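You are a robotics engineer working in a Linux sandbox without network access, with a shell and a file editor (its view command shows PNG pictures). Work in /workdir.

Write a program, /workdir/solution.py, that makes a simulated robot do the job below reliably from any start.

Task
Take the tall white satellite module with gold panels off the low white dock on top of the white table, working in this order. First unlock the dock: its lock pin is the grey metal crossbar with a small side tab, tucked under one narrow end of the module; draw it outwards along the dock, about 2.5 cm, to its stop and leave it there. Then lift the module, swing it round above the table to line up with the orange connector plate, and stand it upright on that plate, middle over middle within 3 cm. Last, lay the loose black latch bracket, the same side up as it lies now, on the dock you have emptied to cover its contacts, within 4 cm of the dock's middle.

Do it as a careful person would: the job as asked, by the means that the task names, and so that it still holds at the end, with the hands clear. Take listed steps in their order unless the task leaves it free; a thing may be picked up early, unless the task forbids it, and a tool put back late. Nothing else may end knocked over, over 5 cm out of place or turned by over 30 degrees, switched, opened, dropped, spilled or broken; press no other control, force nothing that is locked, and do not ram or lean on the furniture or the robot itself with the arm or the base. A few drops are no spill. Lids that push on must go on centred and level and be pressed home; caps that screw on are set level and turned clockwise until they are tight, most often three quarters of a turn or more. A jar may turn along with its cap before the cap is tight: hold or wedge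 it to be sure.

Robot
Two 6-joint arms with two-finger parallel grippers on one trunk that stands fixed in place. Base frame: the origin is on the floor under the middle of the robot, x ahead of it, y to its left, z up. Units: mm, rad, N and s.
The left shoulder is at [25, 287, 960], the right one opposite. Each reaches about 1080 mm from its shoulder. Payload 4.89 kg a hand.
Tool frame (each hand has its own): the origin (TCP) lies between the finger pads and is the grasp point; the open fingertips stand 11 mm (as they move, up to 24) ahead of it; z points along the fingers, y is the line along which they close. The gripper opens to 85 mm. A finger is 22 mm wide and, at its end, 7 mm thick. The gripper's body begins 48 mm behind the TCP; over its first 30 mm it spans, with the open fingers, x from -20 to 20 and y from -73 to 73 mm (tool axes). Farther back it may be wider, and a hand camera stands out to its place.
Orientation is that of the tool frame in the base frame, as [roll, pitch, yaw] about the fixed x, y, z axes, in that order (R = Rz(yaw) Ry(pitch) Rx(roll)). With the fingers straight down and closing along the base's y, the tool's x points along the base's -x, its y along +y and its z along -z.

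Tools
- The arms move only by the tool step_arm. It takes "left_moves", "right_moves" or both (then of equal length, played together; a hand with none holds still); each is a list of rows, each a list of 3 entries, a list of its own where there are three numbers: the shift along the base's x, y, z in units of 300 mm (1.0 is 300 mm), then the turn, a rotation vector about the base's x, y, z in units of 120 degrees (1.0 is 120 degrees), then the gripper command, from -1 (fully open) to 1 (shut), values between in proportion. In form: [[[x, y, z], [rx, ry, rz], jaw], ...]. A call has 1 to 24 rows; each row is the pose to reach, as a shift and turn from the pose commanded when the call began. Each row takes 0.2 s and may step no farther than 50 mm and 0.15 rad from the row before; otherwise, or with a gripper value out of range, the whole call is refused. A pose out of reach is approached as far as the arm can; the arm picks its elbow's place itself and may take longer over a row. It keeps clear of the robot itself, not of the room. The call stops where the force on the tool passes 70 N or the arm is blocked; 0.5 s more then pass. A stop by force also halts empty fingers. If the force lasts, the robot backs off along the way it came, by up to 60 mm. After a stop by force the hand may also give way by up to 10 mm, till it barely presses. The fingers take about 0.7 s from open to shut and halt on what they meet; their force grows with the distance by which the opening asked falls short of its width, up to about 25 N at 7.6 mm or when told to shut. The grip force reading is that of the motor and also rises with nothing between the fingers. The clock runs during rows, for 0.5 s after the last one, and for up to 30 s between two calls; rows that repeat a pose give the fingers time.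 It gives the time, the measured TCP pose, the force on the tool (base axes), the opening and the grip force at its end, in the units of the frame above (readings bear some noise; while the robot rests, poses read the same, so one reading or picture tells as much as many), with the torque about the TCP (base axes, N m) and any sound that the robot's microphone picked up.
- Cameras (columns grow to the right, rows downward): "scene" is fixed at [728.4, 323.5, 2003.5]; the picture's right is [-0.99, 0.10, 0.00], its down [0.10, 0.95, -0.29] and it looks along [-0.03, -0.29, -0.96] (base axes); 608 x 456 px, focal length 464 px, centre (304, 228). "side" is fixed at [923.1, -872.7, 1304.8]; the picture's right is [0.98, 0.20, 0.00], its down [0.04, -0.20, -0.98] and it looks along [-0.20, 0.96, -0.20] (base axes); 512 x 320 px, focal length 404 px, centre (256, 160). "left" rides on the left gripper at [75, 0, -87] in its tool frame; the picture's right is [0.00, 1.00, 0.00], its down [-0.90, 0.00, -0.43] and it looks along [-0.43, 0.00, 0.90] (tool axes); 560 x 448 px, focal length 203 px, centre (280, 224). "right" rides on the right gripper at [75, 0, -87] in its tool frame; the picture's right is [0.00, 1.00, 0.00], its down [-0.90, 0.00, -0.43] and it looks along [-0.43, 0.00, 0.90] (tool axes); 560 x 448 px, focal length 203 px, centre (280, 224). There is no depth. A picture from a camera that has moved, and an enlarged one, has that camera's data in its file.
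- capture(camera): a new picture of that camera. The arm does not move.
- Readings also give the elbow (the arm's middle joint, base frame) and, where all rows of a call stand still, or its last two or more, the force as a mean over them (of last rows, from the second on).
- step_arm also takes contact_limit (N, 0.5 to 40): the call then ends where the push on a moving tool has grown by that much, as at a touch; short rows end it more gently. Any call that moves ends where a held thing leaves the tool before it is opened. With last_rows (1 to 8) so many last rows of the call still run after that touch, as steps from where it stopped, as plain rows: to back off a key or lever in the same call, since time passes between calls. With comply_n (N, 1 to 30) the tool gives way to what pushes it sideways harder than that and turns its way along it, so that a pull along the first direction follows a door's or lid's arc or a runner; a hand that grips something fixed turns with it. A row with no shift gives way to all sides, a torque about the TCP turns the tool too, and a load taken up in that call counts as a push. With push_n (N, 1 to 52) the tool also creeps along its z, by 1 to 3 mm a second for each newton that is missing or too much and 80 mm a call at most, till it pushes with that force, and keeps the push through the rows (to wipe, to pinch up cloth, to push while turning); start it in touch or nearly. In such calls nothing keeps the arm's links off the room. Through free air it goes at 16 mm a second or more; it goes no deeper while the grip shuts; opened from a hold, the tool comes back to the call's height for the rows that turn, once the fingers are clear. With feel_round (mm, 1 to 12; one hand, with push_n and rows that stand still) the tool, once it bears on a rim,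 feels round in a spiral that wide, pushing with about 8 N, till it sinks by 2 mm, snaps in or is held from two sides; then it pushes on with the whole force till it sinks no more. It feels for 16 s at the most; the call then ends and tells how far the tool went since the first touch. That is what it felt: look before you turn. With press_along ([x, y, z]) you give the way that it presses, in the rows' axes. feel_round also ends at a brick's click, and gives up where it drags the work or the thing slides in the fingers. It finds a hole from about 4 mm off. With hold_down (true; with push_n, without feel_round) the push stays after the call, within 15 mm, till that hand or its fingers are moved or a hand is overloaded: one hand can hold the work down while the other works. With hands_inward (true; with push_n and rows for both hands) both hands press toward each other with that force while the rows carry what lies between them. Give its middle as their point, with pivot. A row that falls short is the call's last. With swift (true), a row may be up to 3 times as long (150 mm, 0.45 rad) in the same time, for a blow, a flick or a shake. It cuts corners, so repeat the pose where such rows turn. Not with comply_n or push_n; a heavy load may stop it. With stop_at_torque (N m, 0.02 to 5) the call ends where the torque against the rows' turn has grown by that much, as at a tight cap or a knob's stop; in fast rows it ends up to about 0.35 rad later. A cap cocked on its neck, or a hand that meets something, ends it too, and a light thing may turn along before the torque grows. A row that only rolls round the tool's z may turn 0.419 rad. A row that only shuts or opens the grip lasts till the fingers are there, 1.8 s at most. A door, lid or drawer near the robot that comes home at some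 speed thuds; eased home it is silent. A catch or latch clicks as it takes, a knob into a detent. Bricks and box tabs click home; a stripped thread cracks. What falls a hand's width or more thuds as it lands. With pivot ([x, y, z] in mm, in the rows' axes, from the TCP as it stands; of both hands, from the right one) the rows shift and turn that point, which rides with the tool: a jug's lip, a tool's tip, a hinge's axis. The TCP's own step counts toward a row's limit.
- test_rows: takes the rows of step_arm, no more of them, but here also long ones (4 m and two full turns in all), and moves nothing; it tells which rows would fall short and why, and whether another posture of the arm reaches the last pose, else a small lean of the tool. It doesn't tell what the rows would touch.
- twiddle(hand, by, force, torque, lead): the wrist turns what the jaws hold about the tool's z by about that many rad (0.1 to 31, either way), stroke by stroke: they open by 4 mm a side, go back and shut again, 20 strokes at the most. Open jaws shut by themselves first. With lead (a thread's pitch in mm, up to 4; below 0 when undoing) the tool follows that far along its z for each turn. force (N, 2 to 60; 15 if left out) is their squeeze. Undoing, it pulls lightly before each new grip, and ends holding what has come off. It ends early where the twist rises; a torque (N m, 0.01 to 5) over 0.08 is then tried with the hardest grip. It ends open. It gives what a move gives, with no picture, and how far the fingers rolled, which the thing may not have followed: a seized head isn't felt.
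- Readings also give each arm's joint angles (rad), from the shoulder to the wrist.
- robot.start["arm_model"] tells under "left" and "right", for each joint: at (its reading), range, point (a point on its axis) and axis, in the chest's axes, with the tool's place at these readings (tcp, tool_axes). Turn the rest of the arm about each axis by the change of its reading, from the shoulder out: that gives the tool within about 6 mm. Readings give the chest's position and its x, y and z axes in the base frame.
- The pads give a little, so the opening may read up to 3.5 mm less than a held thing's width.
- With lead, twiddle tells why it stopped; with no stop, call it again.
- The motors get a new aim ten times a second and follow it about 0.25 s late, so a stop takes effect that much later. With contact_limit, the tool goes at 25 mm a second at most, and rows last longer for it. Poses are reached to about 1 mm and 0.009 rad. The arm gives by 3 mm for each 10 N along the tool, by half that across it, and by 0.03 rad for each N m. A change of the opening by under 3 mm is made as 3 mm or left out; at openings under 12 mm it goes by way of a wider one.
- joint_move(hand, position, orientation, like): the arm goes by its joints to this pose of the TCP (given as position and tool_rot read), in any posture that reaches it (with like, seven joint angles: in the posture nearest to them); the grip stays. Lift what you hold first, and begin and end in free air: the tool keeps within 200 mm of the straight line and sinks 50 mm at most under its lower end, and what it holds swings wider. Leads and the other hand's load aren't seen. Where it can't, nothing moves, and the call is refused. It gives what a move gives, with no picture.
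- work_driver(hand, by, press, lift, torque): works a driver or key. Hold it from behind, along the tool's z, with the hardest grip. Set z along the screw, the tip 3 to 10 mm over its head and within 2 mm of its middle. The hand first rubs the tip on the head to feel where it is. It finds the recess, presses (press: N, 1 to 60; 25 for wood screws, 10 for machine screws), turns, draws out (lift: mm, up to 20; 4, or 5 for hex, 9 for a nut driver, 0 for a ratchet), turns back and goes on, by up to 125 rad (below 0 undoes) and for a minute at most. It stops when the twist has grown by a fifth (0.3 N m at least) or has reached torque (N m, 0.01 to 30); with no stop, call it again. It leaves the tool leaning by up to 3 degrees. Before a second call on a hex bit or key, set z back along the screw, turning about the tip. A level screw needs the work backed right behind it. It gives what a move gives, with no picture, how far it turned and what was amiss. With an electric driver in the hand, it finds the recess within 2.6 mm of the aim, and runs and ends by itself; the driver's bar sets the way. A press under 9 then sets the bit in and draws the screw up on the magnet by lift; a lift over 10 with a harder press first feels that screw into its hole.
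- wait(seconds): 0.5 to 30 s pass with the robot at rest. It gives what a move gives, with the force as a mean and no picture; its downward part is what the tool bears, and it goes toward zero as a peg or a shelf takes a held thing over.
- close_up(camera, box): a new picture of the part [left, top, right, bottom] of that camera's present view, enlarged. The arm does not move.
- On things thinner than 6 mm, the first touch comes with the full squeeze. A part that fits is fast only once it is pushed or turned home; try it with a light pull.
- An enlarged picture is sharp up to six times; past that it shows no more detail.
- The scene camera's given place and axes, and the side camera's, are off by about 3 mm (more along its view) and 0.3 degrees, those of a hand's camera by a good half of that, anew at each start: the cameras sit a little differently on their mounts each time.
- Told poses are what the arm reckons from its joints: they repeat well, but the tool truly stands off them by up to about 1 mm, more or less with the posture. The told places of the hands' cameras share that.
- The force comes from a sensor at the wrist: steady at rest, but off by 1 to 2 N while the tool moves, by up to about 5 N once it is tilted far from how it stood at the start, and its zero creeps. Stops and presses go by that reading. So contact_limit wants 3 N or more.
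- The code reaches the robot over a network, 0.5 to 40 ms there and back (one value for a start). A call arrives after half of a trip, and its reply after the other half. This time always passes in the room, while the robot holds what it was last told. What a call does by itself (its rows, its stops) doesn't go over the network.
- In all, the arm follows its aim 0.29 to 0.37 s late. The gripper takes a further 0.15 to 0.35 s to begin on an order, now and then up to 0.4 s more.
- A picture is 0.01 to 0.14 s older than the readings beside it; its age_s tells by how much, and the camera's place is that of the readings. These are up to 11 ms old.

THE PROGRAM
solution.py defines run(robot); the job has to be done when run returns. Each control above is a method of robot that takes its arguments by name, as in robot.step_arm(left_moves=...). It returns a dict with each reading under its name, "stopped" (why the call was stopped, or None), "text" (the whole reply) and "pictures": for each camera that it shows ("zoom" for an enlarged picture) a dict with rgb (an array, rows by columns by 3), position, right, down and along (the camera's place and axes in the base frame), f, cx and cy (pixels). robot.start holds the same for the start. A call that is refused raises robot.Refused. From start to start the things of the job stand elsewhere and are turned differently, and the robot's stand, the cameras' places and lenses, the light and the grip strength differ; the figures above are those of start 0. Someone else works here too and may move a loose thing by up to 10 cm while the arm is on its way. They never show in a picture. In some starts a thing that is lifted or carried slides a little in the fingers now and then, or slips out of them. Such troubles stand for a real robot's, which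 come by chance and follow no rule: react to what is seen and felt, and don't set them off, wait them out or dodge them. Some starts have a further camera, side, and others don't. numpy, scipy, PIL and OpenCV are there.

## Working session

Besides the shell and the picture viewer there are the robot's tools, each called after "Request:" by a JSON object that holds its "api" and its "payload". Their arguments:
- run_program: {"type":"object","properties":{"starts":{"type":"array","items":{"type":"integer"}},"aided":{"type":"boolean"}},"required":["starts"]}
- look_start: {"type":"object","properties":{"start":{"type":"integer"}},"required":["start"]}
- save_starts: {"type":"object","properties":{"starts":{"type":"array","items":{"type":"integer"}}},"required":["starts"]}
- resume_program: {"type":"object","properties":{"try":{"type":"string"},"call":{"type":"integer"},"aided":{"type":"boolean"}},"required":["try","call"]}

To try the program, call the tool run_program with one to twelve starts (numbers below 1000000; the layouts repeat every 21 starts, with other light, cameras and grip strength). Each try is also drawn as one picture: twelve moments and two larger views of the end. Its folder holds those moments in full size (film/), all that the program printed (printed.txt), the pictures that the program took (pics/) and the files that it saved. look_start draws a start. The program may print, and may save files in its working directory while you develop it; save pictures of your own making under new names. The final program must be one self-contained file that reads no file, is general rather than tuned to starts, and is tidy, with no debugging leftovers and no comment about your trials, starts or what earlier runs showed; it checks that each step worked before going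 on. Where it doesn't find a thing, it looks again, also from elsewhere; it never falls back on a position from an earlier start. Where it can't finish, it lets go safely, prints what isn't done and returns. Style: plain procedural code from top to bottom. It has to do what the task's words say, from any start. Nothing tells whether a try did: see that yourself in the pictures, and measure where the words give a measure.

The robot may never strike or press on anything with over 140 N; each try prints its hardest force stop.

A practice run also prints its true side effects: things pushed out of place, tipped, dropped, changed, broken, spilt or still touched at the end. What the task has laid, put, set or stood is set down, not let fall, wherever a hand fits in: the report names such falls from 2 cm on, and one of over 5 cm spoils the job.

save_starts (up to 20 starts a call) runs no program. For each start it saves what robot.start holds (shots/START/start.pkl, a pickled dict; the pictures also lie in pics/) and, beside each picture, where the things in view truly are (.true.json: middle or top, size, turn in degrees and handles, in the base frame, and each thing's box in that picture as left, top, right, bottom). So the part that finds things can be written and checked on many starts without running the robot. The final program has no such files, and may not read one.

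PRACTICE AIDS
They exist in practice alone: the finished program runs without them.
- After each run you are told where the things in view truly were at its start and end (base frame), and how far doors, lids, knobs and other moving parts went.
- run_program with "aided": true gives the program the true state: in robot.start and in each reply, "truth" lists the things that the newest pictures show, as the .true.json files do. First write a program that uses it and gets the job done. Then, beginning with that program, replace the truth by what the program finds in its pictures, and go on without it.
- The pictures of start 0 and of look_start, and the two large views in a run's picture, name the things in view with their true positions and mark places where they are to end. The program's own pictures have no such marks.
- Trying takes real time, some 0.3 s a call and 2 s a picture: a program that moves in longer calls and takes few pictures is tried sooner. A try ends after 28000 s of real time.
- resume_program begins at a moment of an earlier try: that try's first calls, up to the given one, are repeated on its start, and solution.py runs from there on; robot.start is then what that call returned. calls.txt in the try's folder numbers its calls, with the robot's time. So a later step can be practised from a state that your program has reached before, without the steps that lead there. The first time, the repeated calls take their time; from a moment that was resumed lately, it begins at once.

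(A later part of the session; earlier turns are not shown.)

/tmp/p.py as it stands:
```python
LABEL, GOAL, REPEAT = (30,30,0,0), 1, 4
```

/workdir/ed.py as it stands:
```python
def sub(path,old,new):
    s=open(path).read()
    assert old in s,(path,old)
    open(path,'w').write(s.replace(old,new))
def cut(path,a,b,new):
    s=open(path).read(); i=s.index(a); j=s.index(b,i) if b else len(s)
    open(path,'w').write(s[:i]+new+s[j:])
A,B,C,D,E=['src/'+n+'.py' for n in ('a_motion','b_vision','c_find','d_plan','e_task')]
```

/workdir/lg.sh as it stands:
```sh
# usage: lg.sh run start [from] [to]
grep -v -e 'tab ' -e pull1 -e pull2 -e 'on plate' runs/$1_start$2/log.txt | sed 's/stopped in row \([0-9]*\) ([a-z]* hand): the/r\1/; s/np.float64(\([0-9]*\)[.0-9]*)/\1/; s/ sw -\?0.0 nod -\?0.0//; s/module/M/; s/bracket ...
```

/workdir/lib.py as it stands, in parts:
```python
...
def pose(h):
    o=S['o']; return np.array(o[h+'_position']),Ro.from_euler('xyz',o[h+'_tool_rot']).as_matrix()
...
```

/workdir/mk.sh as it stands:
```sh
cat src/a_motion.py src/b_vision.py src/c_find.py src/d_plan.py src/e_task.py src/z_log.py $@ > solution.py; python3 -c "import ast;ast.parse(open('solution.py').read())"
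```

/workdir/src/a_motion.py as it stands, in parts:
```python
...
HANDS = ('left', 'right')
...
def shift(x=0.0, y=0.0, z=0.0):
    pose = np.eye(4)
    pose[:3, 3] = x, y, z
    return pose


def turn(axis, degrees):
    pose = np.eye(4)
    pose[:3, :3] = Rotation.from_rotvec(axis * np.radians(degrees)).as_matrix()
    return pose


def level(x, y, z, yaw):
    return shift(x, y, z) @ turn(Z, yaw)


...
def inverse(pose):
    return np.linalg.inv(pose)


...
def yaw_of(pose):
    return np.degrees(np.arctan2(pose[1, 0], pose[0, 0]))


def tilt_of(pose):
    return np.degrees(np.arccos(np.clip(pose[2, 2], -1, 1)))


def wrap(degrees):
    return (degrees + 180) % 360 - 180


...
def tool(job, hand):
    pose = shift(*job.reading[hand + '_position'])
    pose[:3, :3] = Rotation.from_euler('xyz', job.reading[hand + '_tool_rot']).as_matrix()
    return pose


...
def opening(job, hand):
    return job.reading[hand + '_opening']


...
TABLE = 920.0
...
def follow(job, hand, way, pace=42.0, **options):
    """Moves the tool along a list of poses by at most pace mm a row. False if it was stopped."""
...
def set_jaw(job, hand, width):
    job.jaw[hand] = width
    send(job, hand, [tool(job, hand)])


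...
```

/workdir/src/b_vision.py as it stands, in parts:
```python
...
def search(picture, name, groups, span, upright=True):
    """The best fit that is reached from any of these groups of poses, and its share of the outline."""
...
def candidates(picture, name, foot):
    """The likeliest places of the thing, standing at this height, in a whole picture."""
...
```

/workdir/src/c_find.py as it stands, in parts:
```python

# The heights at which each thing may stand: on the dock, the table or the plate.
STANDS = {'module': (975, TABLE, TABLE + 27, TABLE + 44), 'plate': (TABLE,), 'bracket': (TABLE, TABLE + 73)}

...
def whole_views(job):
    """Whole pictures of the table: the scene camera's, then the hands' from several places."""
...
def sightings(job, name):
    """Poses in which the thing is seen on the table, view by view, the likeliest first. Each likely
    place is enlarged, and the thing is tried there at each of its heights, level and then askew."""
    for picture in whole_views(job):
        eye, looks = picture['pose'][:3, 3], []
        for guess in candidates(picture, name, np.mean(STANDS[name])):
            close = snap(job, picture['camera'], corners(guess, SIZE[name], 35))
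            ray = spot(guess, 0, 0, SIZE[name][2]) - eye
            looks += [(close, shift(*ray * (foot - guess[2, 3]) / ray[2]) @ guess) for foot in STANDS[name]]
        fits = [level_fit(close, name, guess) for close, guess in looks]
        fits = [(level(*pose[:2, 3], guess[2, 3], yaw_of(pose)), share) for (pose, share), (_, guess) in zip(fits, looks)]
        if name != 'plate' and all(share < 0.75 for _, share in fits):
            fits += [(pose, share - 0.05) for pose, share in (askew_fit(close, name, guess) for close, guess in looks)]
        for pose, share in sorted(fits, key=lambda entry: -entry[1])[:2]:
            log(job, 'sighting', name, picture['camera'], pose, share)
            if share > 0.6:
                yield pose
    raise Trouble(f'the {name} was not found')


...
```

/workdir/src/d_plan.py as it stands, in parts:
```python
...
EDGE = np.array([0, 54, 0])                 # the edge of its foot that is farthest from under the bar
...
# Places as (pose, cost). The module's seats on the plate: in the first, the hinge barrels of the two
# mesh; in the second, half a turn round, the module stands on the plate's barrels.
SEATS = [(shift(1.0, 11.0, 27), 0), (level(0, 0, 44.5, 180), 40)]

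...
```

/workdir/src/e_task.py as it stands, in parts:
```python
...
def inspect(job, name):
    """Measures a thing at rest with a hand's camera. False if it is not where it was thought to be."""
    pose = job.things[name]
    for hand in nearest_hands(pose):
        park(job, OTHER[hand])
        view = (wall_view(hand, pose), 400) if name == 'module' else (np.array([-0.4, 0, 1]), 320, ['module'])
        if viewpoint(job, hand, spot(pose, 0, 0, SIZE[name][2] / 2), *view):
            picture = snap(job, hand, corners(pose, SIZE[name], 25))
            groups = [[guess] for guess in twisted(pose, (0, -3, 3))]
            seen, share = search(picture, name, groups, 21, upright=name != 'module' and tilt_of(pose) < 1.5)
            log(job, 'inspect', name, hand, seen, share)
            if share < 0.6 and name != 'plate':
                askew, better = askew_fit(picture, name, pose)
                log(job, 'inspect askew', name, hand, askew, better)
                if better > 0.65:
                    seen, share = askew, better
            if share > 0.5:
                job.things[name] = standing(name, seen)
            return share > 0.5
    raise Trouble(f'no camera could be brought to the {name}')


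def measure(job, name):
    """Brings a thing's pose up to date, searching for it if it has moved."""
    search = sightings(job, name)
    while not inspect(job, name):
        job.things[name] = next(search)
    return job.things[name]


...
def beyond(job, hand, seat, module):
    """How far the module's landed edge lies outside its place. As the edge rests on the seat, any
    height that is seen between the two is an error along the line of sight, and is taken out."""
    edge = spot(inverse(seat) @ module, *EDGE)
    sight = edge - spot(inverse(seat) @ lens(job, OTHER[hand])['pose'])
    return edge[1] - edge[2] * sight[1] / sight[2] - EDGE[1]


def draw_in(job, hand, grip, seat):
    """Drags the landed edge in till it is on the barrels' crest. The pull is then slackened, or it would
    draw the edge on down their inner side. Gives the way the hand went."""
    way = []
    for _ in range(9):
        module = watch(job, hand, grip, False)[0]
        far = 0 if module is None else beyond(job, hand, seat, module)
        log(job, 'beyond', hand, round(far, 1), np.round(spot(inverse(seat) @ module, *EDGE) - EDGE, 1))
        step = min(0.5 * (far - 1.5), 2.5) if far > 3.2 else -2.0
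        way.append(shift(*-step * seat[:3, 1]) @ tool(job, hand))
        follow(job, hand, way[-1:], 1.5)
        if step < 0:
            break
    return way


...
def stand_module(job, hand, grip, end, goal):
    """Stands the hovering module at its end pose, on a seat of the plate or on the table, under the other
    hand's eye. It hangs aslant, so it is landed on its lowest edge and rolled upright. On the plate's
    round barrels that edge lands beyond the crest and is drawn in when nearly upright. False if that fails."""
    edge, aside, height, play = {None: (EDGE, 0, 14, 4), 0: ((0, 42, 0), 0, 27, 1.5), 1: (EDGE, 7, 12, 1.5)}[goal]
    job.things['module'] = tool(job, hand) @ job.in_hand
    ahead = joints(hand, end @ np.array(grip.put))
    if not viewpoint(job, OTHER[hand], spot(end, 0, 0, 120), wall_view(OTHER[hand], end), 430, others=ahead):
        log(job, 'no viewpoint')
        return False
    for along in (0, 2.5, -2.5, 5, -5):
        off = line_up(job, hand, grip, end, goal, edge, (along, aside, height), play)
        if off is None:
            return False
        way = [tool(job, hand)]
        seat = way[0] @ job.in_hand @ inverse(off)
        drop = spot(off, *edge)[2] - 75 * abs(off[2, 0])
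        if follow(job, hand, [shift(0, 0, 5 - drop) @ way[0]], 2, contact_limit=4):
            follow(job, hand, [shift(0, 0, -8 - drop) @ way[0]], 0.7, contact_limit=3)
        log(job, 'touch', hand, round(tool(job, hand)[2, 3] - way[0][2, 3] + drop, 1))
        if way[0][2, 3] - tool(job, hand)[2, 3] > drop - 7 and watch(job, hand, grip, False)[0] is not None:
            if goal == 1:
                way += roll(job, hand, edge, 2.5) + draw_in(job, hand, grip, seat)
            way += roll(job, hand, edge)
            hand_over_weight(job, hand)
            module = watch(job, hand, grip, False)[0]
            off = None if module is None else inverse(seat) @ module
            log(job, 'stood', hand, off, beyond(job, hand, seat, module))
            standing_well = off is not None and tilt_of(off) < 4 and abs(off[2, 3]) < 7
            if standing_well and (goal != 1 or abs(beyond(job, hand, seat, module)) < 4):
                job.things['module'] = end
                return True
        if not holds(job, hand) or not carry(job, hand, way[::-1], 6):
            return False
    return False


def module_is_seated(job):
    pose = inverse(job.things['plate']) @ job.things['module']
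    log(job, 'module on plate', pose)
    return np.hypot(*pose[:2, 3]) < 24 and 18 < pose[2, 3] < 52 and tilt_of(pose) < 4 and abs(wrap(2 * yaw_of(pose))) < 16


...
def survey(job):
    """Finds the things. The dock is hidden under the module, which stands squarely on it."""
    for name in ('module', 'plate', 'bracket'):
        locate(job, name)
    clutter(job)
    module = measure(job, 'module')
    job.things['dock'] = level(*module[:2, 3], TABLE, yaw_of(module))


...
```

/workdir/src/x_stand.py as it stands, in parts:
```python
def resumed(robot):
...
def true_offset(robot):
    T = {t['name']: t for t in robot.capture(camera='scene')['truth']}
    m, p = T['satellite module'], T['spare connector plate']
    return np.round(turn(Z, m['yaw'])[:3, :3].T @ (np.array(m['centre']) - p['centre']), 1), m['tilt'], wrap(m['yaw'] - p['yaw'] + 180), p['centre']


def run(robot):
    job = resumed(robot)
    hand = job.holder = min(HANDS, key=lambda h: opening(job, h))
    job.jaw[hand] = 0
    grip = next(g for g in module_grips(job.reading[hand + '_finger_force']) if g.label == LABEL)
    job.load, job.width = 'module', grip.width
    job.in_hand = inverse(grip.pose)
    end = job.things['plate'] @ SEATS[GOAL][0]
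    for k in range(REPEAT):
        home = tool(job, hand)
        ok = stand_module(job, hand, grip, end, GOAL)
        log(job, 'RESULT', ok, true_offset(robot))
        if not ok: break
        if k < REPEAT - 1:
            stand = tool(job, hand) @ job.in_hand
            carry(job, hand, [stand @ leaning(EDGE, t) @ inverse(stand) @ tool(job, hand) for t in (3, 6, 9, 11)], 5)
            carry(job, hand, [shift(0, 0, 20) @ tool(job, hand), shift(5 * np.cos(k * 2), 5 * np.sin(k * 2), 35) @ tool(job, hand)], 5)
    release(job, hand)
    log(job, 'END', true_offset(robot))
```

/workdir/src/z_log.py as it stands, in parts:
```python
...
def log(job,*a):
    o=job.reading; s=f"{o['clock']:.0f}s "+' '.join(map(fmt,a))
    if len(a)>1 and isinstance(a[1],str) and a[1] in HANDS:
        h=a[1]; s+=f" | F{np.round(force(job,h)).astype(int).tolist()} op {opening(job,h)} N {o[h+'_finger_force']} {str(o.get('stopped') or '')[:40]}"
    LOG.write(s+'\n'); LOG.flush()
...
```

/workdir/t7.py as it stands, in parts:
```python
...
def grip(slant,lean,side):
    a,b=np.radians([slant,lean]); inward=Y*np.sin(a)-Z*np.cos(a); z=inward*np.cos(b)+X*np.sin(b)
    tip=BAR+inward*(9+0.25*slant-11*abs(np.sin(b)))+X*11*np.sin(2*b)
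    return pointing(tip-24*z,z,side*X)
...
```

```bash
cd /workdir; sh lg.sh 063 369 | grep -v -e watch -e miss
```

```text
274s touch R -1.10 | F[0, 2, -12] op 25.7 N 25.0 r13 forc
277s rolled R | F[-1, 3, -11] op 25.7 N 25.2 
277s beyond R 9.30 [-3.6  8.4  0.8] | F[-1, 3, -11] op 25.7 N 25.2 
278s beyond R 7.70 [-3.3  7.   0.7] | F[0, 3, -11] op 25.7 N 24.7 
280s beyond R 6.00 [-2.9  5.   0.8] | F[0, 3, -10] op 25.7 N 25.0 
281s beyond R 4.30 [-3.   3.4  0.8] | F[0, 3, -10] op 25.7 N 24.5 
282s beyond R 3.40 [-3.   2.5  0.8] | F[0, 3, -11] op 25.7 N 24.9 
284s beyond R 3.00 [-3.1  2.   0.8] | F[0, 3, -11] op 25.7 N 24.4 
287s rolled R | F[-1, 3, -9] op 25.7 N 24.8 
289s stood R [-2.9 1.7 0.8 yaw 0.3 sw -0.2 nod -0.1] 2.83 | F[0, 1, -7] op 25.7 N 24.6 r7 force
289s RESULT True (array([ -2.5,   1.9, 147. ]), 0, 0.0, [740.0, 139.0, 942.0])
295s    !! R 13.10  [ 0.65  0.97  0.04  1.48  1.94 -1.89] | F[-1, 1, -14] op 26.0 N 25.9 
295s    why R hand would fall short: row 1 (row 1: joint 3 at its end (1 is at the shoulder); short by 11.0 mm and 0.0 rad; no clear posture reaches the last pose fr
305s touch R -1.20 | F[0, 2, -12] op 26.4 N 26.7 r13 forc
308s rolled R | F[-1, 3, -9] op 26.4 N 27.0 
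308s beyond R 8.70 [0.5 8.4 0.4] | F[-1, 3, -9] op 26.4 N 27.0 
309s beyond R 8.60 [0.1 7.9 0.7] | F[-1, 3, -9] op 26.4 N 26.8 
311s beyond R 6.90 [1.2 6.5 0.4] | F[0, 3, -11] op 26.0 N 26.5 
312s beyond R 4.60 [1.1 4.2 0.5] | F[0, 3, -10] op 26.0 N 26.8 
314s beyond R 3.20 [1.4 2.7 0.6] | F[-1, 3, -10] op 26.0 N 26.6 
315s beyond R 1.80 [0.9 1.2 0.6] | F[0, 2, -10] op 26.0 N 26.3 
318s rolled R | F[-2, 1, -5] op 26.4 N 26.6 
320s stood R [0.2 1.5 0.3 yaw -0.4 sw -0.1 nod -0.1] 1.93 | F[-1, 2, -2] op 26.4 N 26.7 r7 force
320s RESULT True (array([ -0.6,   0.8, 147. ]), 0, 0.0, [740.0, 139.0, 942.0])
338s touch R -1.10 | F[0, 2, -10] op 26.4 N 26.5 r14 forc
341s rolled R | F[0, 4, -8] op 26.4 N 26.8 
341s beyond R 9.70 [-1.5  9.1  0.6] | F[0, 4, -8] op 26.4 N 26.8 
343s beyond R 10.10 [-1.4  9.1  0.8] | F[-1, 4, -8] op 26.4 N 27.1 
344s beyond R 9.30 [-0.7  8.4  0.8] | F[0, 4, -10] op 26.4 N 26.5 
346s beyond R 6.80 [-0.5  5.7  1. ] | F[0, 3, -10] op 26.4 N 26.9 
347s beyond R 5.10 [-0.4  4.   0.9] | F[0, 4, -10] op 26.4 N 27.6 
349s beyond R 2.90 [-0.5  1.8  0.9] | F[0, 3, -10] op 26.4 N 26.7 
352s rolled R | F[-1, 2, -8] op 26.4 N 26.8 
354s stood R [-0.3 2.3 0.6 yaw 0.3 sw -0.2 nod -0.1] 3.22 | F[-1, 3, -7] op 26.4 N 26.9 r9 force
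354s RESULT True (array([  0.2,   1.4, 147. ]), 0, 0.0, [740.0, 139.0, 942.0])
378s touch R -1.10 | F[0, 2, -11] op 26.7 N 26.9 r14 forc
384s rolled R | F[-2, 4, -4] op 26.7 N 26.7 
384s beyond R 6.10 [-3.5  5.4  0.6] | F[-2, 4, -4] op 26.7 N 26.7 
386s beyond R 6.60 [-3.4  5.7  0.8] | F[-2, 4, -4] op 26.7 N 26.6 
387s beyond R 6.50 [-3.4  5.6  0.7] | F[0, 4, -6] op 26.7 N 26.3 
388s beyond R 6.10 [-3.3  5.1  0.8] | F[0, 5, -8] op 26.7 N 26.9 
390s beyond R 5.20 [-3.2  4.3  0.8] | F[0, 5, -9] op 26.7 N 26.8 
392s beyond R 3.60 [-3.   2.4  1. ] | F[0, 4, -9] op 26.7 N 27.5 
392s beyond R 2.60 [-3.   1.4  1.1] | F[1, 4, -9] op 26.7 N 27.3 
395s rolled R | F[-1, 4, -8] op 26.7 N 27.5 
397s stood R [-1.7 0.8 1.3 yaw 1.2 sw -0.2 nod -0.3] 2.38 | F[-2, 3, -3] op 26.7 N 27.2 r8 force
397s RESULT True (array([ -1.9,   1.1, 147. ]), 0, 1.0, [740.0, 139.0, 942.0])
402s END (array([ -1.1,   1.7, 147. ]), 0, 1.0, [740.0, 139.0, 942.0])
```

```bash
cd /workdir; for r in 060_start349 060_start330 058_start350 062_start371; do echo $r; grep -E " plan |bar shut|watch module" runs/$r/log.txt | awk '/plan/||/bar shut/{print; f=0; next} !f{print; f=1}' | cut -c1-120 | head -12; done
```

```text
060_start349
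41s plan (np.float64(57.447), [('r', (30, 40, 0, 0))]) 1 [873.0 81.7 964.0 yaw 1.4 sw -0.0 nod -0.0]
67s bar shut right -0.40 | F[-2, 1, 1] op 25.6 N 25.1 
98s watch module right [872.7 88.1 1014.3 yaw 0.8 sw 8.5 nod -0.4] 1.00 slid [-1.6  0.   2.7] -1.60
248s plan (np.float64(76.33866666666667), [('r', (25, 50, 0, 0))]) 1 [869.9 76.7 964.0 yaw 2.7 sw -0.0 nod -0.0]
284s bar shut right -0.40 | F[1, 1, 6] op 24.8 N 24.5 
296s watch module right [869.5 78.3 1012.1 yaw 1.7 sw 9.4 nod -0.4] 1.00 slid [-2.1 -0.3  0.8] -0.30
361s plan (np.float64(0.0), [('r', (0.0, 0))]) 10 [823.9 -472.7 993.0 yaw 73.0 sw -0.0 nod -0.0]
060_start330
46s plan (np.float64(205.63157577902112), [('r', (35, -40, 106, 0)), ('l', (25, -30, 0, 0))]) None [897.0 96.5 920.0 yaw
74s bar shut right -0.50 | F[-3, 3, 0] op 26.0 N 23.8 
92s watch module right [879.7 102.7 958.2 yaw -138.0 sw 17.3 nod -2.4] 0.94 slid [ -1.3   8.2 -11.3] 5.40
122s plan (np.float64(50.40266666666667), [('l', (25, -30, 0, 0))]) 1 [944.1 350.0 964.0 yaw -139.4 sw -0.0 nod -0.0]
155s bar shut left -0.40 | F[-3, 1, 1] op 24.8 N 23.7 
177s watch module left [937.3 360.5 1007.0 yaw -138.6 sw 13.1 nod 1.2] 0.81 slid [ 3.3 -0.1 -4.9] 2.80
228s plan (np.float64(35.0), [('r', (-20.0, -55))]) 11 [1038.7 -188.5 993.0 yaw 82.7 sw -0.0 nod -0.0]
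058_start350
175s watch module left [849.9 -20.0 1009.6 yaw -43.7 sw 15.5 nod -2.5] 1.00 slid [-0.7 -0.5 -3.2] 4.90
062_start371
41s plan (np.float64(40.401666666666664), [('r', (30, 0, 0, 0))]) 1 [849.9 1.8 964.5 yaw -43.0 sw -0.0 nod -0.0]
63s bar shut right -0.80 | F[0, 1, 0] op 25.2 N 40.8 
96s watch module right [854.0 4.5 1004.3 yaw -43.2 sw 0.6 nod -0.2] 0.97 slid [ 0.1 -0.4 -0.7] -1.60
134s plan (np.float64(0.0), [('r', (0.0, 0))]) 10 [895.4 -542.2 993.0 yaw 72.8 sw -0.0 nod -0.0]
```

```bash
cd /workdir; sh lg.sh 062 370 | head -30; ls runs/062_start370/pics | head; grep -h "truly, at the start" runs/062_start370/*.txt | head -2
```

```text
5s sighting M scene [816.8 -471.8 947.0 yaw -107.4] 0.97
5s sighting plate scene [863.9 76.8 920.0 yaw -178.6] 0.97
5s sighting B scene [649.0 -285.9 920.0 yaw 127.0] 0.86
13s inspect M R [814.9 -463.3 933.6 yaw -107.3 sw 14.7 nod 3.4] 0.29
13s inspect askew M R [767.5 -455.5 968.5 yaw -113.9 sw 13.9 nod -0.6] 0.69
54s STOPPED the lock pin is not drawn to its stop
000_left.json
000_left.png
000_right.json
000_right.png
000_scene.json
000_scene.png
000_side.json
000_side.png
004_scene.json
004_scene.png
```

```bash
cd /workdir; cat > /tmp/e.py <<'EOF'
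from ed import *
sub(E, """            seen, share = search(picture, name, groups, 21, upright=name != 'module' and tilt_of(pose) < 1.5)
            log(job, 'inspect', name, hand, seen, share)
""", """            for span in (21, 54):
                seen, share = search(picture, name, groups, span, upright=name != 'module' and tilt_of(pose) < 1.5)
                log(job, 'inspect', name, hand, seen, share)
                if share > 0.6:
                    break
""")
sub(E, """    search = sightings(job, name)
    while not inspect(job, name):
        job.things[name] = next(search)
""", """    poses = sightings(job, name)
    while not (inspect(job, name) and plausible(job.things[name])):
        job.things[name] = next(poses)
""")
sub(E, "def measure(job, name):", "def measure(job, name, plausible=lambda pose: True):")
sub(E, """    module = measure(job, 'module')
    job.things['dock']""", """    module = measure(job, 'module', lambda pose: tilt_of(pose) < 4 and abs(pose[2, 3] - DOCKED) < 10)
    job.things['dock']""")
sub(C, """# The heights at which each thing may stand: on the dock, the table or the plate.
STANDS = {'module': (975, TABLE,""", """# The heights at which each thing may stand: first where it starts, then where else it may come to rest.
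DOCKED = TABLE + 55
STANDS = {'module': (DOCKED, TABLE,""")
sub(C, """    for picture in whole_views(job):
        eye, looks = picture['pose'][:3, 3], []
        for guess in candidates(picture, name, np.mean(STANDS[name])):""", """    feet = STANDS[name] if 'dock' in job.things else STANDS[name][:1]
    for picture in whole_views(job):
        eye, looks = picture['pose'][:3, 3], []
        for guess in candidates(picture, name, np.mean(feet)):""")
sub(C, "for foot in STANDS[name]]", "for foot in feet]")
EOF
python3 /tmp/e.py; grep -n "" src/c_find.py | sed -n 1,60p | head -5; grep -n "DOCKED" src/*.py; for r in 060_start349 060_start330 062_start371; do echo $r; awk '{print $1,$2,$4}' runs/$r/calls.txt | awk -v t=$(grep -m1 "watch plate" runs/$r/log.txt | cut -ds -f1) '$2>t-32 && $2<t+1' | tr '\n' ';'; echo; done
```

```text
1:
2:
3:# The heights at which each thing may stand: first where it starts, then where else it may come to rest.
4:DOCKED = TABLE + 55
5:STANDS = {'module': (DOCKED, TABLE, TABLE + 27, TABLE + 44), 'plate': (TABLE,), 'bracket': (TABLE, TABLE + 73)}
src/c_find.py:4:DOCKED = TABLE + 55
src/c_find.py:5:STANDS = {'module': (DOCKED, TABLE, TABLE + 27, TABLE + 44), 'plate': (TABLE,), 'bracket': (TABLE, TABLE + 73)}
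src/e_task.py:431:    module = measure(job, 'module', lambda pose: tilt_of(pose) < 4 and abs(pose[2, 3] - DOCKED) < 10)
060_start349
37 67.2 step_arm;38 72.5 step_arm;39 77.2 step_arm;40 81.2 step_arm;41 85.2 step_arm;42 89.5 step_arm;43 93.3 step_arm;44 97.5 step_arm;45 97.5 close_up;
060_start330
57 145.2 step_arm;58 146.8 step_arm;59 148.7 step_arm;60 150.1 step_arm;61 153.3 step_arm;62 154.6 step_arm;63 160.5 step_arm;64 164.9 step_arm;65 168.6 step_arm;66 173.5 step_arm;67 177.2 step_arm;68 177.2 close_up;
062_start371
37 66.5 step_arm;38 75.2 step_arm;39 83.2 step_arm;40 91.3 step_arm;41 96.2 step_arm;42 96.2 close_up;
```

```bash
cd /workdir; echo "LABEL, GOAL, REPEAT = (30,40,0,0), 1, 4" > /tmp/p.py; sh mk.sh src/x_stand.py /tmp/p.py
```

```text
(no output)
```

Request:
{"api": "resume_program", "payload": {"try": "060_start349", "call": 41, "aided": true}}

```text
start 349: the program ran to its end; ended at 229 s after 111 calls; force stops 0; side effects: none; picture: runs/064_start349/film.png
truly, at the start (base frame, mm): corner dock lock pin middle [789.0, -529.0, 985.0], slid to 26.0 (shut 0.0, open 26.0); satellite module middle [822.0, -472.0, 1100.0], turned -107.0 degrees; spare connector plate middle [870.0, 78.0, 942.0], turned -178.0 degrees; small latch bracket middle [653.0, -285.0, 930.0], turned 127.0 degrees; corner dock middle [822.0, -472.0, 956.0], turned -107.0 degrees
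truly, at the end (base frame, mm): corner dock lock pin middle [781.0, -554.0, 985.0], slid to -0.0 (shut 0.0, open 26.0); satellite module middle [870.0, 63.0, 1080.0], turned 0.0 degrees; spare connector plate middle [870.0, 74.0, 942.0], turned -179.0 degrees; small latch bracket middle [653.0, -285.0, 930.0], turned 127.0 degrees; corner dock middle [822.0, -472.0, 956.0], turned -107.0 degrees
truly, parts that move: corner dock lock pin slides from 0 (shut) to 26 (open) mm: 26 at the start, -0 to 26 on the way, -0 at the end
```

```bash
cd /workdir; cat > bs.sh <<'EOF'
grep -E 'beyond|stood|RESULT|END' runs/$1_start$2/log.txt | awk '/beyond/{printf "%s ", $4} /stood/{printf "| sw%s b=%s ", $10, $13} /RESULT|END/{print $2,$3,$4,$5,$6,$7,$8,$9,$10}'
EOF
sh bs.sh 064 349; echo "LABEL, GOAL, REPEAT = (25,-30,0,0), 1, 4" > /tmp/p.py; sh mk.sh src/x_stand.py /tmp/p.py
```

```text
8.20 7.10 5.20 3.60 1.90 | sw-0.3 b=2.46 RESULT True (array([ -2.9, 2.1, 147. ]), 0, 0.0,
8.60 8.10 8.40 6.80 4.80 2.90 | sw-0.3 b=3.94 RESULT True (array([ -0.9, 4. , 147. ]), 0,
9.90 9.70 9.40 7.40 5.20 3.60 2.10 | sw-0.2 b=3.74 RESULT True (array([1.00e-01, 4.00e+00, 1.47e+02]), 0, 0.0, [870.0, 78.0,
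7.30 6.60 5.90 3.60 2.90 | sw0.0 b=2.76 RESULT True (array([ 2.1, 4. , 147. ]), 0,
END (array([ 0., -11., 138.]), 10, -1.0, [870.0, 74.0,
```

Request:
{"api": "resume_program", "payload": {"try": "060_start330", "call": 65, "aided": true}}

```text
start 330: the program ran to its end; ended at 325 s after 126 calls; force stops 0; side effects: none; picture: runs/065_start330/film.png
truly, at the start (base frame, mm): corner dock lock pin middle [1001.0, -246.0, 985.0], slid to 26.0 (shut 0.0, open 26.0); satellite module middle [1034.0, -189.0, 1100.0], turned -107.0 degrees; spare connector plate middle [942.0, 350.0, 942.0], turned 40.0 degrees; small latch bracket middle [813.0, -115.0, 930.0], turned 178.0 degrees; corner dock middle [1034.0, -189.0, 956.0], turned -107.0 degrees
truly, at the end (base frame, mm): corner dock lock pin middle [993.0, -271.0, 985.0], slid to -0.0 (shut 0.0, open 26.0); satellite module middle [943.0, 346.0, 1089.0], turned -139.0 degrees; spare connector plate middle [943.0, 350.0, 942.0], turned 40.0 degrees; small latch bracket middle [813.0, -115.0, 930.0], turned 178.0 degrees; corner dock middle [1034.0, -189.0, 956.0], turned -107.0 degrees; corner dock contact block middle [1034.0, -189.0, 984.0], slid to -0.0 (shut 0.0, open 3.0)
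truly, parts that move: corner dock lock pin slides from 0 (shut) to 26 (open) mm: 26 at the start, -0 to 26 on the way, -0 at the end; corner dock contact block slides from 0 (shut) to 3 (open) mm: -0 at the start, -0 to -0 on the way, -0 at the end
```

```bash
cd /workdir; sh bs.sh 065 330
```

```text
10.10 9.90 9.60 8.40 7.50 4.20 3.90 0.60 | sw-0.1 b=1.72 RESULT True (array([ 1.3, 1.5, 147. ]), 0, 1.0,
9.90 9.80 8.30 8.10 6.20 4.80 1.50 | sw0.3 b=2.11 RESULT True (array([ 0.6, 2.2, 148. ]), 0, 2.0,
10.10 9.70 7.60 6.10 4.50 3.70 3.20 2.60 | sw-0.3 b=3.45 RESULT True (array([ -1.6, 2.7, 147. ]), 0, 1.0,
11.40 11.40 10.30 8.20 7.00 3.70 3.30 2.40 | sw-0.2 b=3.91 RESULT True (array([ 2.6, 3. , 147. ]), 0,
END (array([ 2.6, 3. , 147. ]), 0, 1.0,
```

```bash
cd /workdir; cat > /tmp/e.py <<'EOF'
from ed import *
sub(E, "step = min(0.5 * (far - 1.5), 2.5) if far > 3.2 else -2.0", "step = min(0.5 * (far - 0.4), 2.5) if far > 2.0 else -2.5")
sub(E, "for _ in range(9):\n        module = watch", "for _ in range(11):\n        module = watch")
sub(E, "abs(beyond(job, hand, seat, module)) < 4", "abs(beyond(job, hand, seat, module)) < 3")
sub('src/x_stand.py', """        if k < REPEAT - 1:
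""", """        if k < REPEAT - 1:
            set_jaw(job, hand, grip.width + 22)
            log(job, 'RESULT open', true_offset(robot))
            set_jaw(job, hand, 0)
            job.in_hand = inverse(tool(job, hand)) @ end
""")
sub('src/x_stand.py', "return np.round(turn(Z, m['yaw'])[:3, :3].T @ (np.array(m['centre']) - p['centre']), 1),", "return np.round(turn(Z, m['yaw'])[:3, :3].T @ (np.array(m['centre']) - p['centre']), 1).tolist(),")
EOF
python3 /tmp/e.py; echo "LABEL, GOAL, REPEAT = (30,40,0,0), 1, 5" > /tmp/p.py; sh mk.sh src/x_stand.py /tmp/p.py
```

```text
(no output)
```

Request:
{"api": "resume_program", "payload": {"try": "060_start349", "call": 41, "aided": true}}

```text
start 349: the program ran to its end; ended at 285 s after 155 calls; force stops 0; side effects: none; picture: runs/066_start349/film.png
truly, at the start (base frame, mm): corner dock lock pin middle [789.0, -529.0, 985.0], slid to 26.0 (shut 0.0, open 26.0); satellite module middle [822.0, -472.0, 1100.0], turned -107.0 degrees; spare connector plate middle [870.0, 78.0, 942.0], turned -178.0 degrees; small latch bracket middle [653.0, -285.0, 930.0], turned 127.0 degrees; corner dock middle [822.0, -472.0, 956.0], turned -107.0 degrees
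truly, at the end (base frame, mm): corner dock lock pin middle [781.0, -554.0, 985.0], slid to -0.0 (shut 0.0, open 26.0); satellite module middle [865.0, 75.0, 1080.0], turned 1.0 degrees; spare connector plate middle [869.0, 85.0, 942.0], turned -179.0 degrees; small latch bracket middle [653.0, -285.0, 930.0], turned 127.0 degrees; corner dock middle [822.0, -472.0, 956.0], turned -107.0 degrees
truly, parts that move: corner dock lock pin slides from 0 (shut) to 26 (open) mm: 26 at the start, -0 to 26 on the way, -0 at the end
```

```bash
cd /workdir; sh bs.sh 066 349; echo "LABEL, GOAL, REPEAT = (25,-30,0,0), 1, 5" > /tmp/p.py; sh mk.sh src/x_stand.py /tmp/p.py
```

```text
10.20 8.80 6.90 5.40 3.30 1.90 | sw-0.1 b=2.93 RESULT True ([-0.9, 3.0, 147.0], 0, 0.0, [870.0, 78.0,
RESULT open ([-0.9, 2.0, 147.0], 0, 0.0, [870.0, 78.0,
10.20 10.10 7.20 7.10 6.90 5.00 1.40 | sw-0.1 b=1.49 RESULT True ([-0.9, 2.0, 148.0], 0, 1.0, [870.0, 78.0,
RESULT open ([-1.0, 1.0, 147.0], 0, 1.0, [870.0, 78.0,
10.00 9.10 8.80 4.70 3.90 2.90 1.40 | sw-0.2 b=2.38 RESULT True ([1.1, 3.0, 147.0], 0, 0.0, [869.0, 78.0,
RESULT open ([1.0, 2.0, 147.0], 0, 0.0, [869.0, 78.0,
9.80 9.20 8.10 7.80 5.40 4.00 2.30 -0.10 | sw0.0 b=0.00 RESULT True ([-1.0, -1.0, 147.0], 0, 0.0, [869.0, 79.0,
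RESULT open ([-1.0, -1.0, 147.0], 0, 0.0, [869.0, 79.0,
9.50 8.70 6.40 6.30 3.40 0.80 | sw-0.2 b=2.81 RESULT True ([-0.9, 3.0, 147.0], 0, 0.0, [869.0, 79.0,
END ([-4.2, -9.9, 138.0], 10, 0.0, [869.0, 85.0, 942.0])
```

Request:
{"api": "resume_program", "payload": {"try": "060_start330", "call": 65, "aided": true}}

```text
start 330: the program crashed; ended at 337 s after 127 calls; force stops 0; side effects: module is still touched; picture: runs/067_start330/film.png
truly, at the start (base frame, mm): corner dock lock pin middle [1001.0, -246.0, 985.0], slid to 26.0 (shut 0.0, open 26.0); satellite module middle [1034.0, -189.0, 1100.0], turned -107.0 degrees; spare connector plate middle [942.0, 350.0, 942.0], turned 40.0 degrees; small latch bracket middle [813.0, -115.0, 930.0], turned 178.0 degrees; corner dock middle [1034.0, -189.0, 956.0], turned -107.0 degrees
truly, at the end (base frame, mm): corner dock lock pin middle [993.0, -271.0, 985.0], slid to -0.0 (shut 0.0, open 26.0); satellite module middle [957.0, 326.0, 1107.0], turned -139.0 degrees; spare connector plate middle [942.0, 350.0, 942.0], turned 40.0 degrees; small latch bracket middle [813.0, -115.0, 930.0], turned 178.0 degrees; corner dock middle [1034.0, -189.0, 956.0], turned -107.0 degrees; corner dock contact block middle [1034.0, -189.0, 984.0], slid to -0.0 (shut 0.0, open 3.0)
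truly, parts that move: corner dock lock pin slides from 0 (shut) to 26 (open) mm: 26 at the start, -0 to 26 on the way, -0 at the end; corner dock contact block slides from 0 (shut) to 3 (open) mm: -0 at the start, -0 to -0 on the way, -0 at the end
Traceback (most recent call last):
  File "solution.py", line 1412, in run
    carry(job, hand, [shift(0, 0, 20) @ tool(job, hand), shift(5 * np.cos(k * 2), 5 * np.sin(k * 2), 35) @ tool(job, hand)], 5)
    ~~~~~^^^^^^^^^^^^^^^^^^^^^^^^^^^^^^^^^^^^^^^^^^^^^^^^^^^^^^^^^^^^^^^^^^^^^^^^^^^^^^^^^^^^^^^^^^^^^^^^^^^^^^^^^^^^^^^^^^^^^^
  File "solution.py", line 994, in carry
    raise Trouble(f'the arm was stopped while carrying the {job.load}')
<run_path>.Trouble: the arm was stopped while carrying the module
```

```bash
cd /workdir; sh bs.sh 067 330; echo "LABEL, GOAL, REPEAT = (30,30,0,0), 1, 5" > /tmp/p.py; sh mk.sh src/x_stand.py /tmp/p.py
```

```text
10.10 9.90 9.20 7.50 5.30 4.00 2.80 1.60 | sw-0.2 b=1.53 RESULT True ([0.7, 0.8, 147.0], 0, 1.0, [942.0, 350.0,
RESULT open ([0.7, 0.8, 147.0], 0, 1.0, [942.0, 350.0,
8.10 7.40 6.00 5.60 4.30 3.90 0.90 | sw-0.2 b=1.61 RESULT True ([1.3, 1.5, 147.0], 0, 1.0, [942.0, 350.0,
RESULT open ([1.3, 1.5, 147.0], 0, 1.0, [942.0, 350.0,
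9.20 8.40 8.10 4.90 2.20 1.90 | sw-0.4 b=3.80 10.70 10.50 10.40 9.30 8.30 4.90 4.50 1.20 | sw-0.1 b=1.74 RESULT True ([2.7, 1.6, 147.0], 0, 1.0, [942.0, 350.0,
RESULT open ([3.5, 1.0, 147.0], 0, 1.0, [942.0, 350.0,
```

Request:
{"api": "resume_program", "payload": {"try": "062_start369", "call": 85, "aided": true}}

```text
start 369: the program ran to its end; ended at 372 s after 97 calls; force stops 0; side effects: module tipped; module was dropped, not set down; satellite module was let fall 9 cm into its place; picture: runs/068_start369/film.png
truly, at the start (base frame, mm): corner dock lock pin middle [859.0, -317.0, 985.0], slid to 26.0 (shut 0.0, open 26.0); satellite module middle [892.0, -260.0, 1100.0], turned -107.0 degrees; spare connector plate middle [740.0, 139.0, 942.0], turned 145.0 degrees; small latch bracket middle [739.0, -189.0, 930.0], turned -122.0 degrees; corner dock middle [892.0, -260.0, 956.0], turned -107.0 degrees
truly, at the end (base frame, mm): corner dock lock pin middle [852.0, -342.0, 985.0], slid to -0.0 (shut 0.0, open 26.0); satellite module middle [761.0, 273.0, 997.0], turned -36.0 degrees; spare connector plate middle [715.0, 109.0, 943.0], turned 137.0 degrees; small latch bracket middle [739.0, -189.0, 930.0], turned -122.0 degrees; corner dock middle [892.0, -260.0, 956.0], turned -107.0 degrees
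truly, parts that move: corner dock lock pin slides from 0 (shut) to 26 (open) mm: 26 at the start, -0 to 26 on the way, -0 at the end; corner dock contact block slides from 0 (shut) to 3 (open) mm: -0 at the start, -0 to -0 on the way, -0 at the end
```

```bash
cd /workdir; sh bs.sh 068 369
```

```text
9.30 8.70 6.60 4.80 2.90 -1.60 | sw0.4 b=-1.67 RESULT True ([-0.2, -1.4, 147.0], 0, 0.0, [740.0, 139.0,
RESULT open ([-0.2, -1.4, 147.0], 1, 0.0, [740.0, 139.0,
11.40 10.60 10.30 7.10 5.00 3.20 -2.00 | sw2.4 b=-13.61 6.40 6.50 4.30 3.80 2.10 -0.00 | sw21.0 b=-97.75 RESULT False ([-59.2, 159.7, 54.0], 101, 7.0, [715.0, 109.0,
END ([-59.2, 159.7, 54.0], 101, 7.0, [715.0, 109.0, 943.0])
```

```bash
cd /workdir; sh lg.sh 066 349 | tail -12; sh lg.sh 066 349 | grep -B1 stood | grep watch; ls runs/066_start349/film | tail -4; cat runs/066_start349/calls.txt | tail -6
```

```text
272s beyond R 6.40 [-1.   7.7  1.1] | F[0, 3, -10] op 23.8 N 24.9 
273s watch M R [867.6 87.2 965.1 yaw 1.0 sw 1.6 nod -0.1] 1.00 slid [-0.7  2.8 -3.5] -10.10
273s beyond R 6.30 [-1.2  7.5  1. ] | F[0, 3, -11] op 23.8 N 24.8 
274s watch M R [868.0 84.5 965.1 yaw 0.9 sw 1.5 nod -0.1] 1.00 slid [-0.6  2.8 -3.5] -10.10
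274s beyond R 3.40 [-0.7  4.7  1.1] | F[0, 3, -11] op 23.8 N 24.9 
276s watch M R [867.9 81.9 965.2 yaw 0.8 sw 1.6 nod -0.1] 1.00 slid [-1.1  2.7 -3.7] -10.20
276s beyond R 0.80 [-0.8  2.1  1.1] | F[0, 2, -11] op 23.8 N 24.6 
278s rolled R | F[0, 2, -8] op 23.8 N 24.8 
281s watch M R [867.5 83.9 963.6 yaw 0.7 sw -0.2 nod -0.1] 1.00 slid [-0.6  3.3 -2.9] -9.80
281s stood R [-1.3 4.2 1.0 yaw -0.3 sw -0.2 nod -0.1] 2.81 | F[0, 1, -7] op 23.8 N 24.7 r8 force
281s RESULT True ([-0.9, 3.0, 147.0], 0, 0.0, [869.0, 79.0, 942.0])
285s END ([-4.2, -9.9, 138.0], 10, 0.0, [869.0, 85.0, 942.0])
124s watch M R [868.6 82.2 963.3 yaw 1.4 sw -0.1 nod -0.1] 1.00 slid [-2.1  1.1 -1.8] -2.90
164s watch M R [869.2 80.8 963.4 yaw 1.6 sw -0.1 nod -0.1] 1.00 slid [-1.   1.3 -1.6] -4.00
203s watch M R [869.7 82.3 963.5 yaw 1.0 sw -0.2 nod -0.1] 1.00 slid [-0.8  2.  -2.5] -5.40
244s watch M R [867.4 79.4 963.5 yaw 0.6 sw 0.0 nod -0.1] 1.00 slid [-1.1  2.7 -2.9] -8.10
281s watch M R [867.5 83.9 963.6 yaw 0.7 sw -0.2 nod -0.1] 1.00 slid [-0.6  3.3 -2.9] -9.80
08_230s.png
09_245s.png
10_276s.png
11_285s.png
191 280.6 s step_arm
192 280.6 s close_up
193 280.8 s capture
194 282.4 s step_arm
195 285.1 s step_arm
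196 285.1 s capture
```

View /workdir/runs/066_start349/film.png

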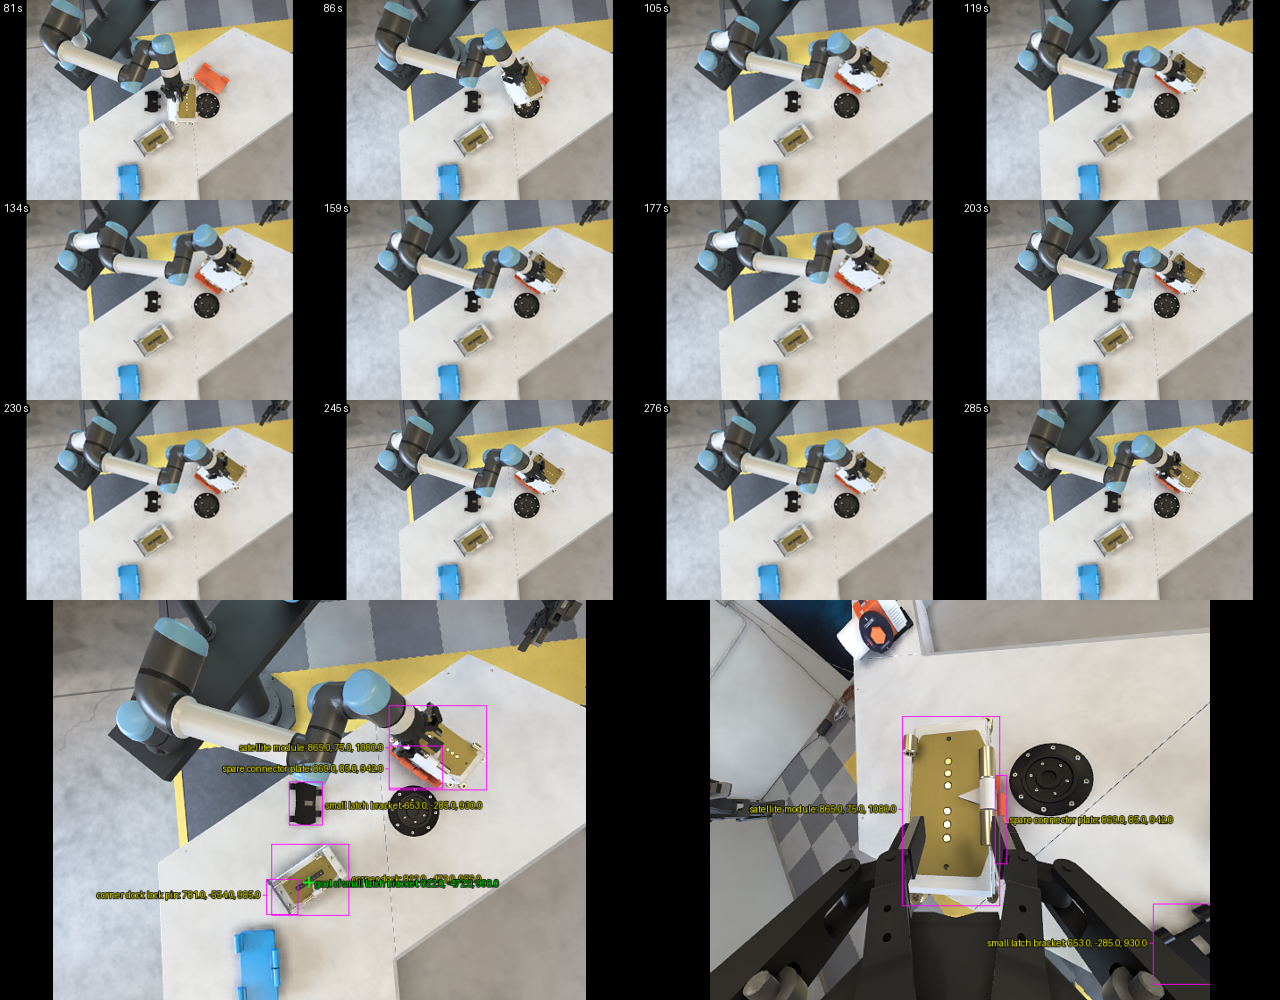

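```bash
cd /workdir; cat > /tmp/q.py <<'EOF'

def run(robot):
    job = resumed(robot)
    hand = job.holder = min(HANDS, key=lambda h: opening(job, h))
    job.jaw[hand] = 0
    log(job, 'RESULT start', hand, true_offset(robot))
    set_jaw(job, hand, 26 + 22)
    log(job, 'RESULT open', hand, true_offset(robot))
    for k in range(3):
        job.reading = robot.wait(seconds=5)
        log(job, 'RESULT wait', hand, true_offset(robot))
    for k in range(8):
        follow(job, hand, [tool(job, hand) @ shift(0, 0, -8)], 15)
        log(job, 'RESULT back', hand, true_offset(robot))
EOF
sh mk.sh src/x_stand.py /tmp/q.py
```

```text
(no output)
```

Request:
{"api": "resume_program", "payload": {"try": "066_start349", "call": 193, "aided": true}}

```text
start 349: the program ran to its end; ended at 308 s after 30 calls; force stops 0; side effects: none; picture: runs/069_start349/film.png
truly, at the start (base frame, mm): corner dock lock pin middle [789.0, -529.0, 985.0], slid to 26.0 (shut 0.0, open 26.0); satellite module middle [822.0, -472.0, 1100.0], turned -107.0 degrees; spare connector plate middle [870.0, 78.0, 942.0], turned -178.0 degrees; small latch bracket middle [653.0, -285.0, 930.0], turned 127.0 degrees; corner dock middle [822.0, -472.0, 956.0], turned -107.0 degrees
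truly, at the end (base frame, mm): corner dock lock pin middle [781.0, -554.0, 985.0], slid to -0.0 (shut 0.0, open 26.0); satellite module middle [867.0, 77.0, 1080.0], turned 1.0 degrees; spare connector plate middle [869.0, 87.0, 942.0], turned -179.0 degrees; small latch bracket middle [653.0, -285.0, 930.0], turned 127.0 degrees; corner dock middle [822.0, -472.0, 956.0], turned -107.0 degrees
truly, parts that move: corner dock lock pin slides from 0 (shut) to 26 (open) mm: 26 at the start, -0 to 26 on the way, -0 at the end
```

```bash
cd /workdir; cat runs/069_start349/log.txt
```

```text
282s RESULT start right ([-0.9, 3.0, 147.0], 0, 0.0, [869.0, 79.0, 942.0]) | F[0, 2, -9] op 23.8 N 24.1 
284s RESULT open right ([-1.0, -1.0, 142.0], 5, 0.0, [869.0, 79.0, 943.0]) | F[0, -1, -1] op 49.0 N 1.6 
289s RESULT wait right ([-1.0, -1.0, 138.0], 6, 0.0, [869.0, 81.0, 946.0]) | F[0, 0, -1] op 49.0 N 0.9 
295s RESULT wait right ([-1.0, -2.0, 138.0], 6, 0.0, [869.0, 82.0, 946.0]) | F[0, -1, 0] op 49.0 N 1.2 
300s RESULT wait right ([-1.0, -1.0, 138.0], 6, 0.0, [869.0, 82.0, 946.0]) | F[0, -1, -1] op 49.0 N 1.1 
301s RESULT back right ([-2.0, -2.0, 138.0], 6, 0.0, [869.0, 82.0, 946.0]) | F[1, -1, -1] op 49.0 N 1.2 
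302s RESULT back right ([-2.1, -3.0, 137.0], 6, 0.0, [869.0, 82.0, 946.0]) | F[1, -1, -1] op 49.0 N 1.3 
303s RESULT back right ([-2.2, -10.0, 138.0], 10, 0.0, [869.0, 87.0, 942.0]) | F[1, 2, 1] op 48.2 N 0.1 
304s RESULT back right ([-2.2, -10.0, 138.0], 10, 0.0, [869.0, 87.0, 942.0]) | F[0, 2, 1] op 48.2 N 0.0 
305s RESULT back right ([-2.2, -10.0, 138.0], 10, 0.0, [869.0, 87.0, 942.0]) | F[0, 2, 0] op 48.2 N 0.1 
306s RESULT back right ([-2.2, -10.0, 138.0], 10, 0.0, [869.0, 87.0, 942.0]) | F[0, 1, 0] op 48.2 N 0.1 
307s RESULT back right ([-2.2, -10.0, 138.0], 10, 0.0, [869.0, 87.0, 942.0]) | F[0, 1, 1] op 48.2 N 0.0 
308s RESULT back right ([-2.2, -10.0, 138.0], 10, 0.0, [869.0, 87.0, 942.0]) | F[0, 2, 1] op 48.2 N 0.1 
```

```bash
cd /workdir; cat > /tmp/e.py <<'EOF'
from ed import *
sub(E, "step = min(0.5 * (far - 0.4), 2.5) if far > 2.0 else -2.5", "step = min(0.5 * far, 2.5) if far > 3.8 else -2.0")
sub(E, "abs(beyond(job, hand, seat, module)) < 3", "-3 < beyond(job, hand, seat, module) < 5.5")
sub(E, "(goal != 1 or ", "(not goal or ")
sub(E, "            if goal == 1:\n", "            if goal:\n")
sub(E, "edge, aside, height, play = {None: (EDGE, 0, 14, 4), 0: ((0, 42, 0), 0, 27, 1.5), 1: (EDGE, 7, 12, 1.5)}[goal]",
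       "edge, aside, height, play = {None: (EDGE, 0, 14, 4), 0: ((0, 42, 0), 0, 27, 1.5)}.get(goal, (EDGE, 7.5, 12, 1.5))")
sub(E, "abs(wrap(2 * yaw_of(pose))) < 16", "abs(wrap(2 * yaw_of(pose))) < 20")
sub(D, """# mesh; in the second, half a turn round, the module stands on the plate's barrels.
SEATS = [(shift(1.0, 11.0, 27), 0), (level(0, 0, 44.5, 180), 40)]""", """# mesh. In the others, half a turn round, the module stands on the plate's round barrels. Its foot is just too
# narrow to span their crests, so it is set a little askew, with a corner over each.
SEATS = [(shift(1.0, 11.0, 27), 0), (level(0, 0, 44.5, 175), 40), (level(0, 0, 44.5, 185), 40)]""")
EOF
python3 /tmp/e.py; echo "LABEL, GOAL, REPEAT = (30,30,0,0), 1, 5" > /tmp/p.py; sh mk.sh src/x_stand.py /tmp/p.py
```

```text
(no output)
```

Request:
{"api": "resume_program", "payload": {"try": "062_start369", "call": 85, "aided": true}}

```text
start 369: the program ran to its end; ended at 258 s after 9 calls; force stops 0; side effects: none; picture: runs/070_start369/film.png
truly, at the start (base frame, mm): corner dock lock pin middle [859.0, -317.0, 985.0], slid to 26.0 (shut 0.0, open 26.0); satellite module middle [892.0, -260.0, 1100.0], turned -107.0 degrees; spare connector plate middle [740.0, 139.0, 942.0], turned 145.0 degrees; small latch bracket middle [739.0, -189.0, 930.0], turned -122.0 degrees; corner dock middle [892.0, -260.0, 956.0], turned -107.0 degrees
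truly, at the end (base frame, mm): corner dock lock pin middle [852.0, -342.0, 985.0], slid to -0.0 (shut 0.0, open 26.0); satellite module middle [755.0, 17.0, 1045.0], turned -28.0 degrees; spare connector plate middle [716.0, 173.0, 942.0], turned 149.0 degrees; small latch bracket middle [739.0, -189.0, 930.0], turned -122.0 degrees; corner dock middle [892.0, -260.0, 956.0], turned -107.0 degrees; corner dock contact block middle [892.0, -260.0, 984.0], slid to -0.0 (shut 0.0, open 3.0)
truly, parts that move: corner dock lock pin slides from 0 (shut) to 26 (open) mm: 26 at the start, -0 to 26 on the way, -0 at the end; corner dock contact block slides from 0 (shut) to 3 (open) mm: -0 at the start, -0 to -0 on the way, -0 at the end
```

```bash
cd /workdir; cat > bs.sh <<'EOF'
grep -E 'beyond|stood|RESULT|END' runs/$1_start$2/log.txt | awk '/beyond/{printf "%s ", $4} /stood/{printf "| yaw%s sw%s nod%s b=%s %s%s%s ", $8,$10,$12, $13,$15,$16,$17} /RESULT|END/{print $2,$3,$4,$5,$6,$7,$8,$9,$10}'
EOF
sh bs.sh 070 369; echo "LABEL, GOAL, REPEAT = (30,30,0,0), 2, 5" > /tmp/p.py; sh mk.sh src/x_stand.py /tmp/p.py
```

```text
RESULT False ([156.8, -68.4, 201.0], 9, -2.0, [740.0, 139.0,
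END ([107.7, -119.4, 103.0], 0, 3.0, [716.0, 173.0, 942.0])
```

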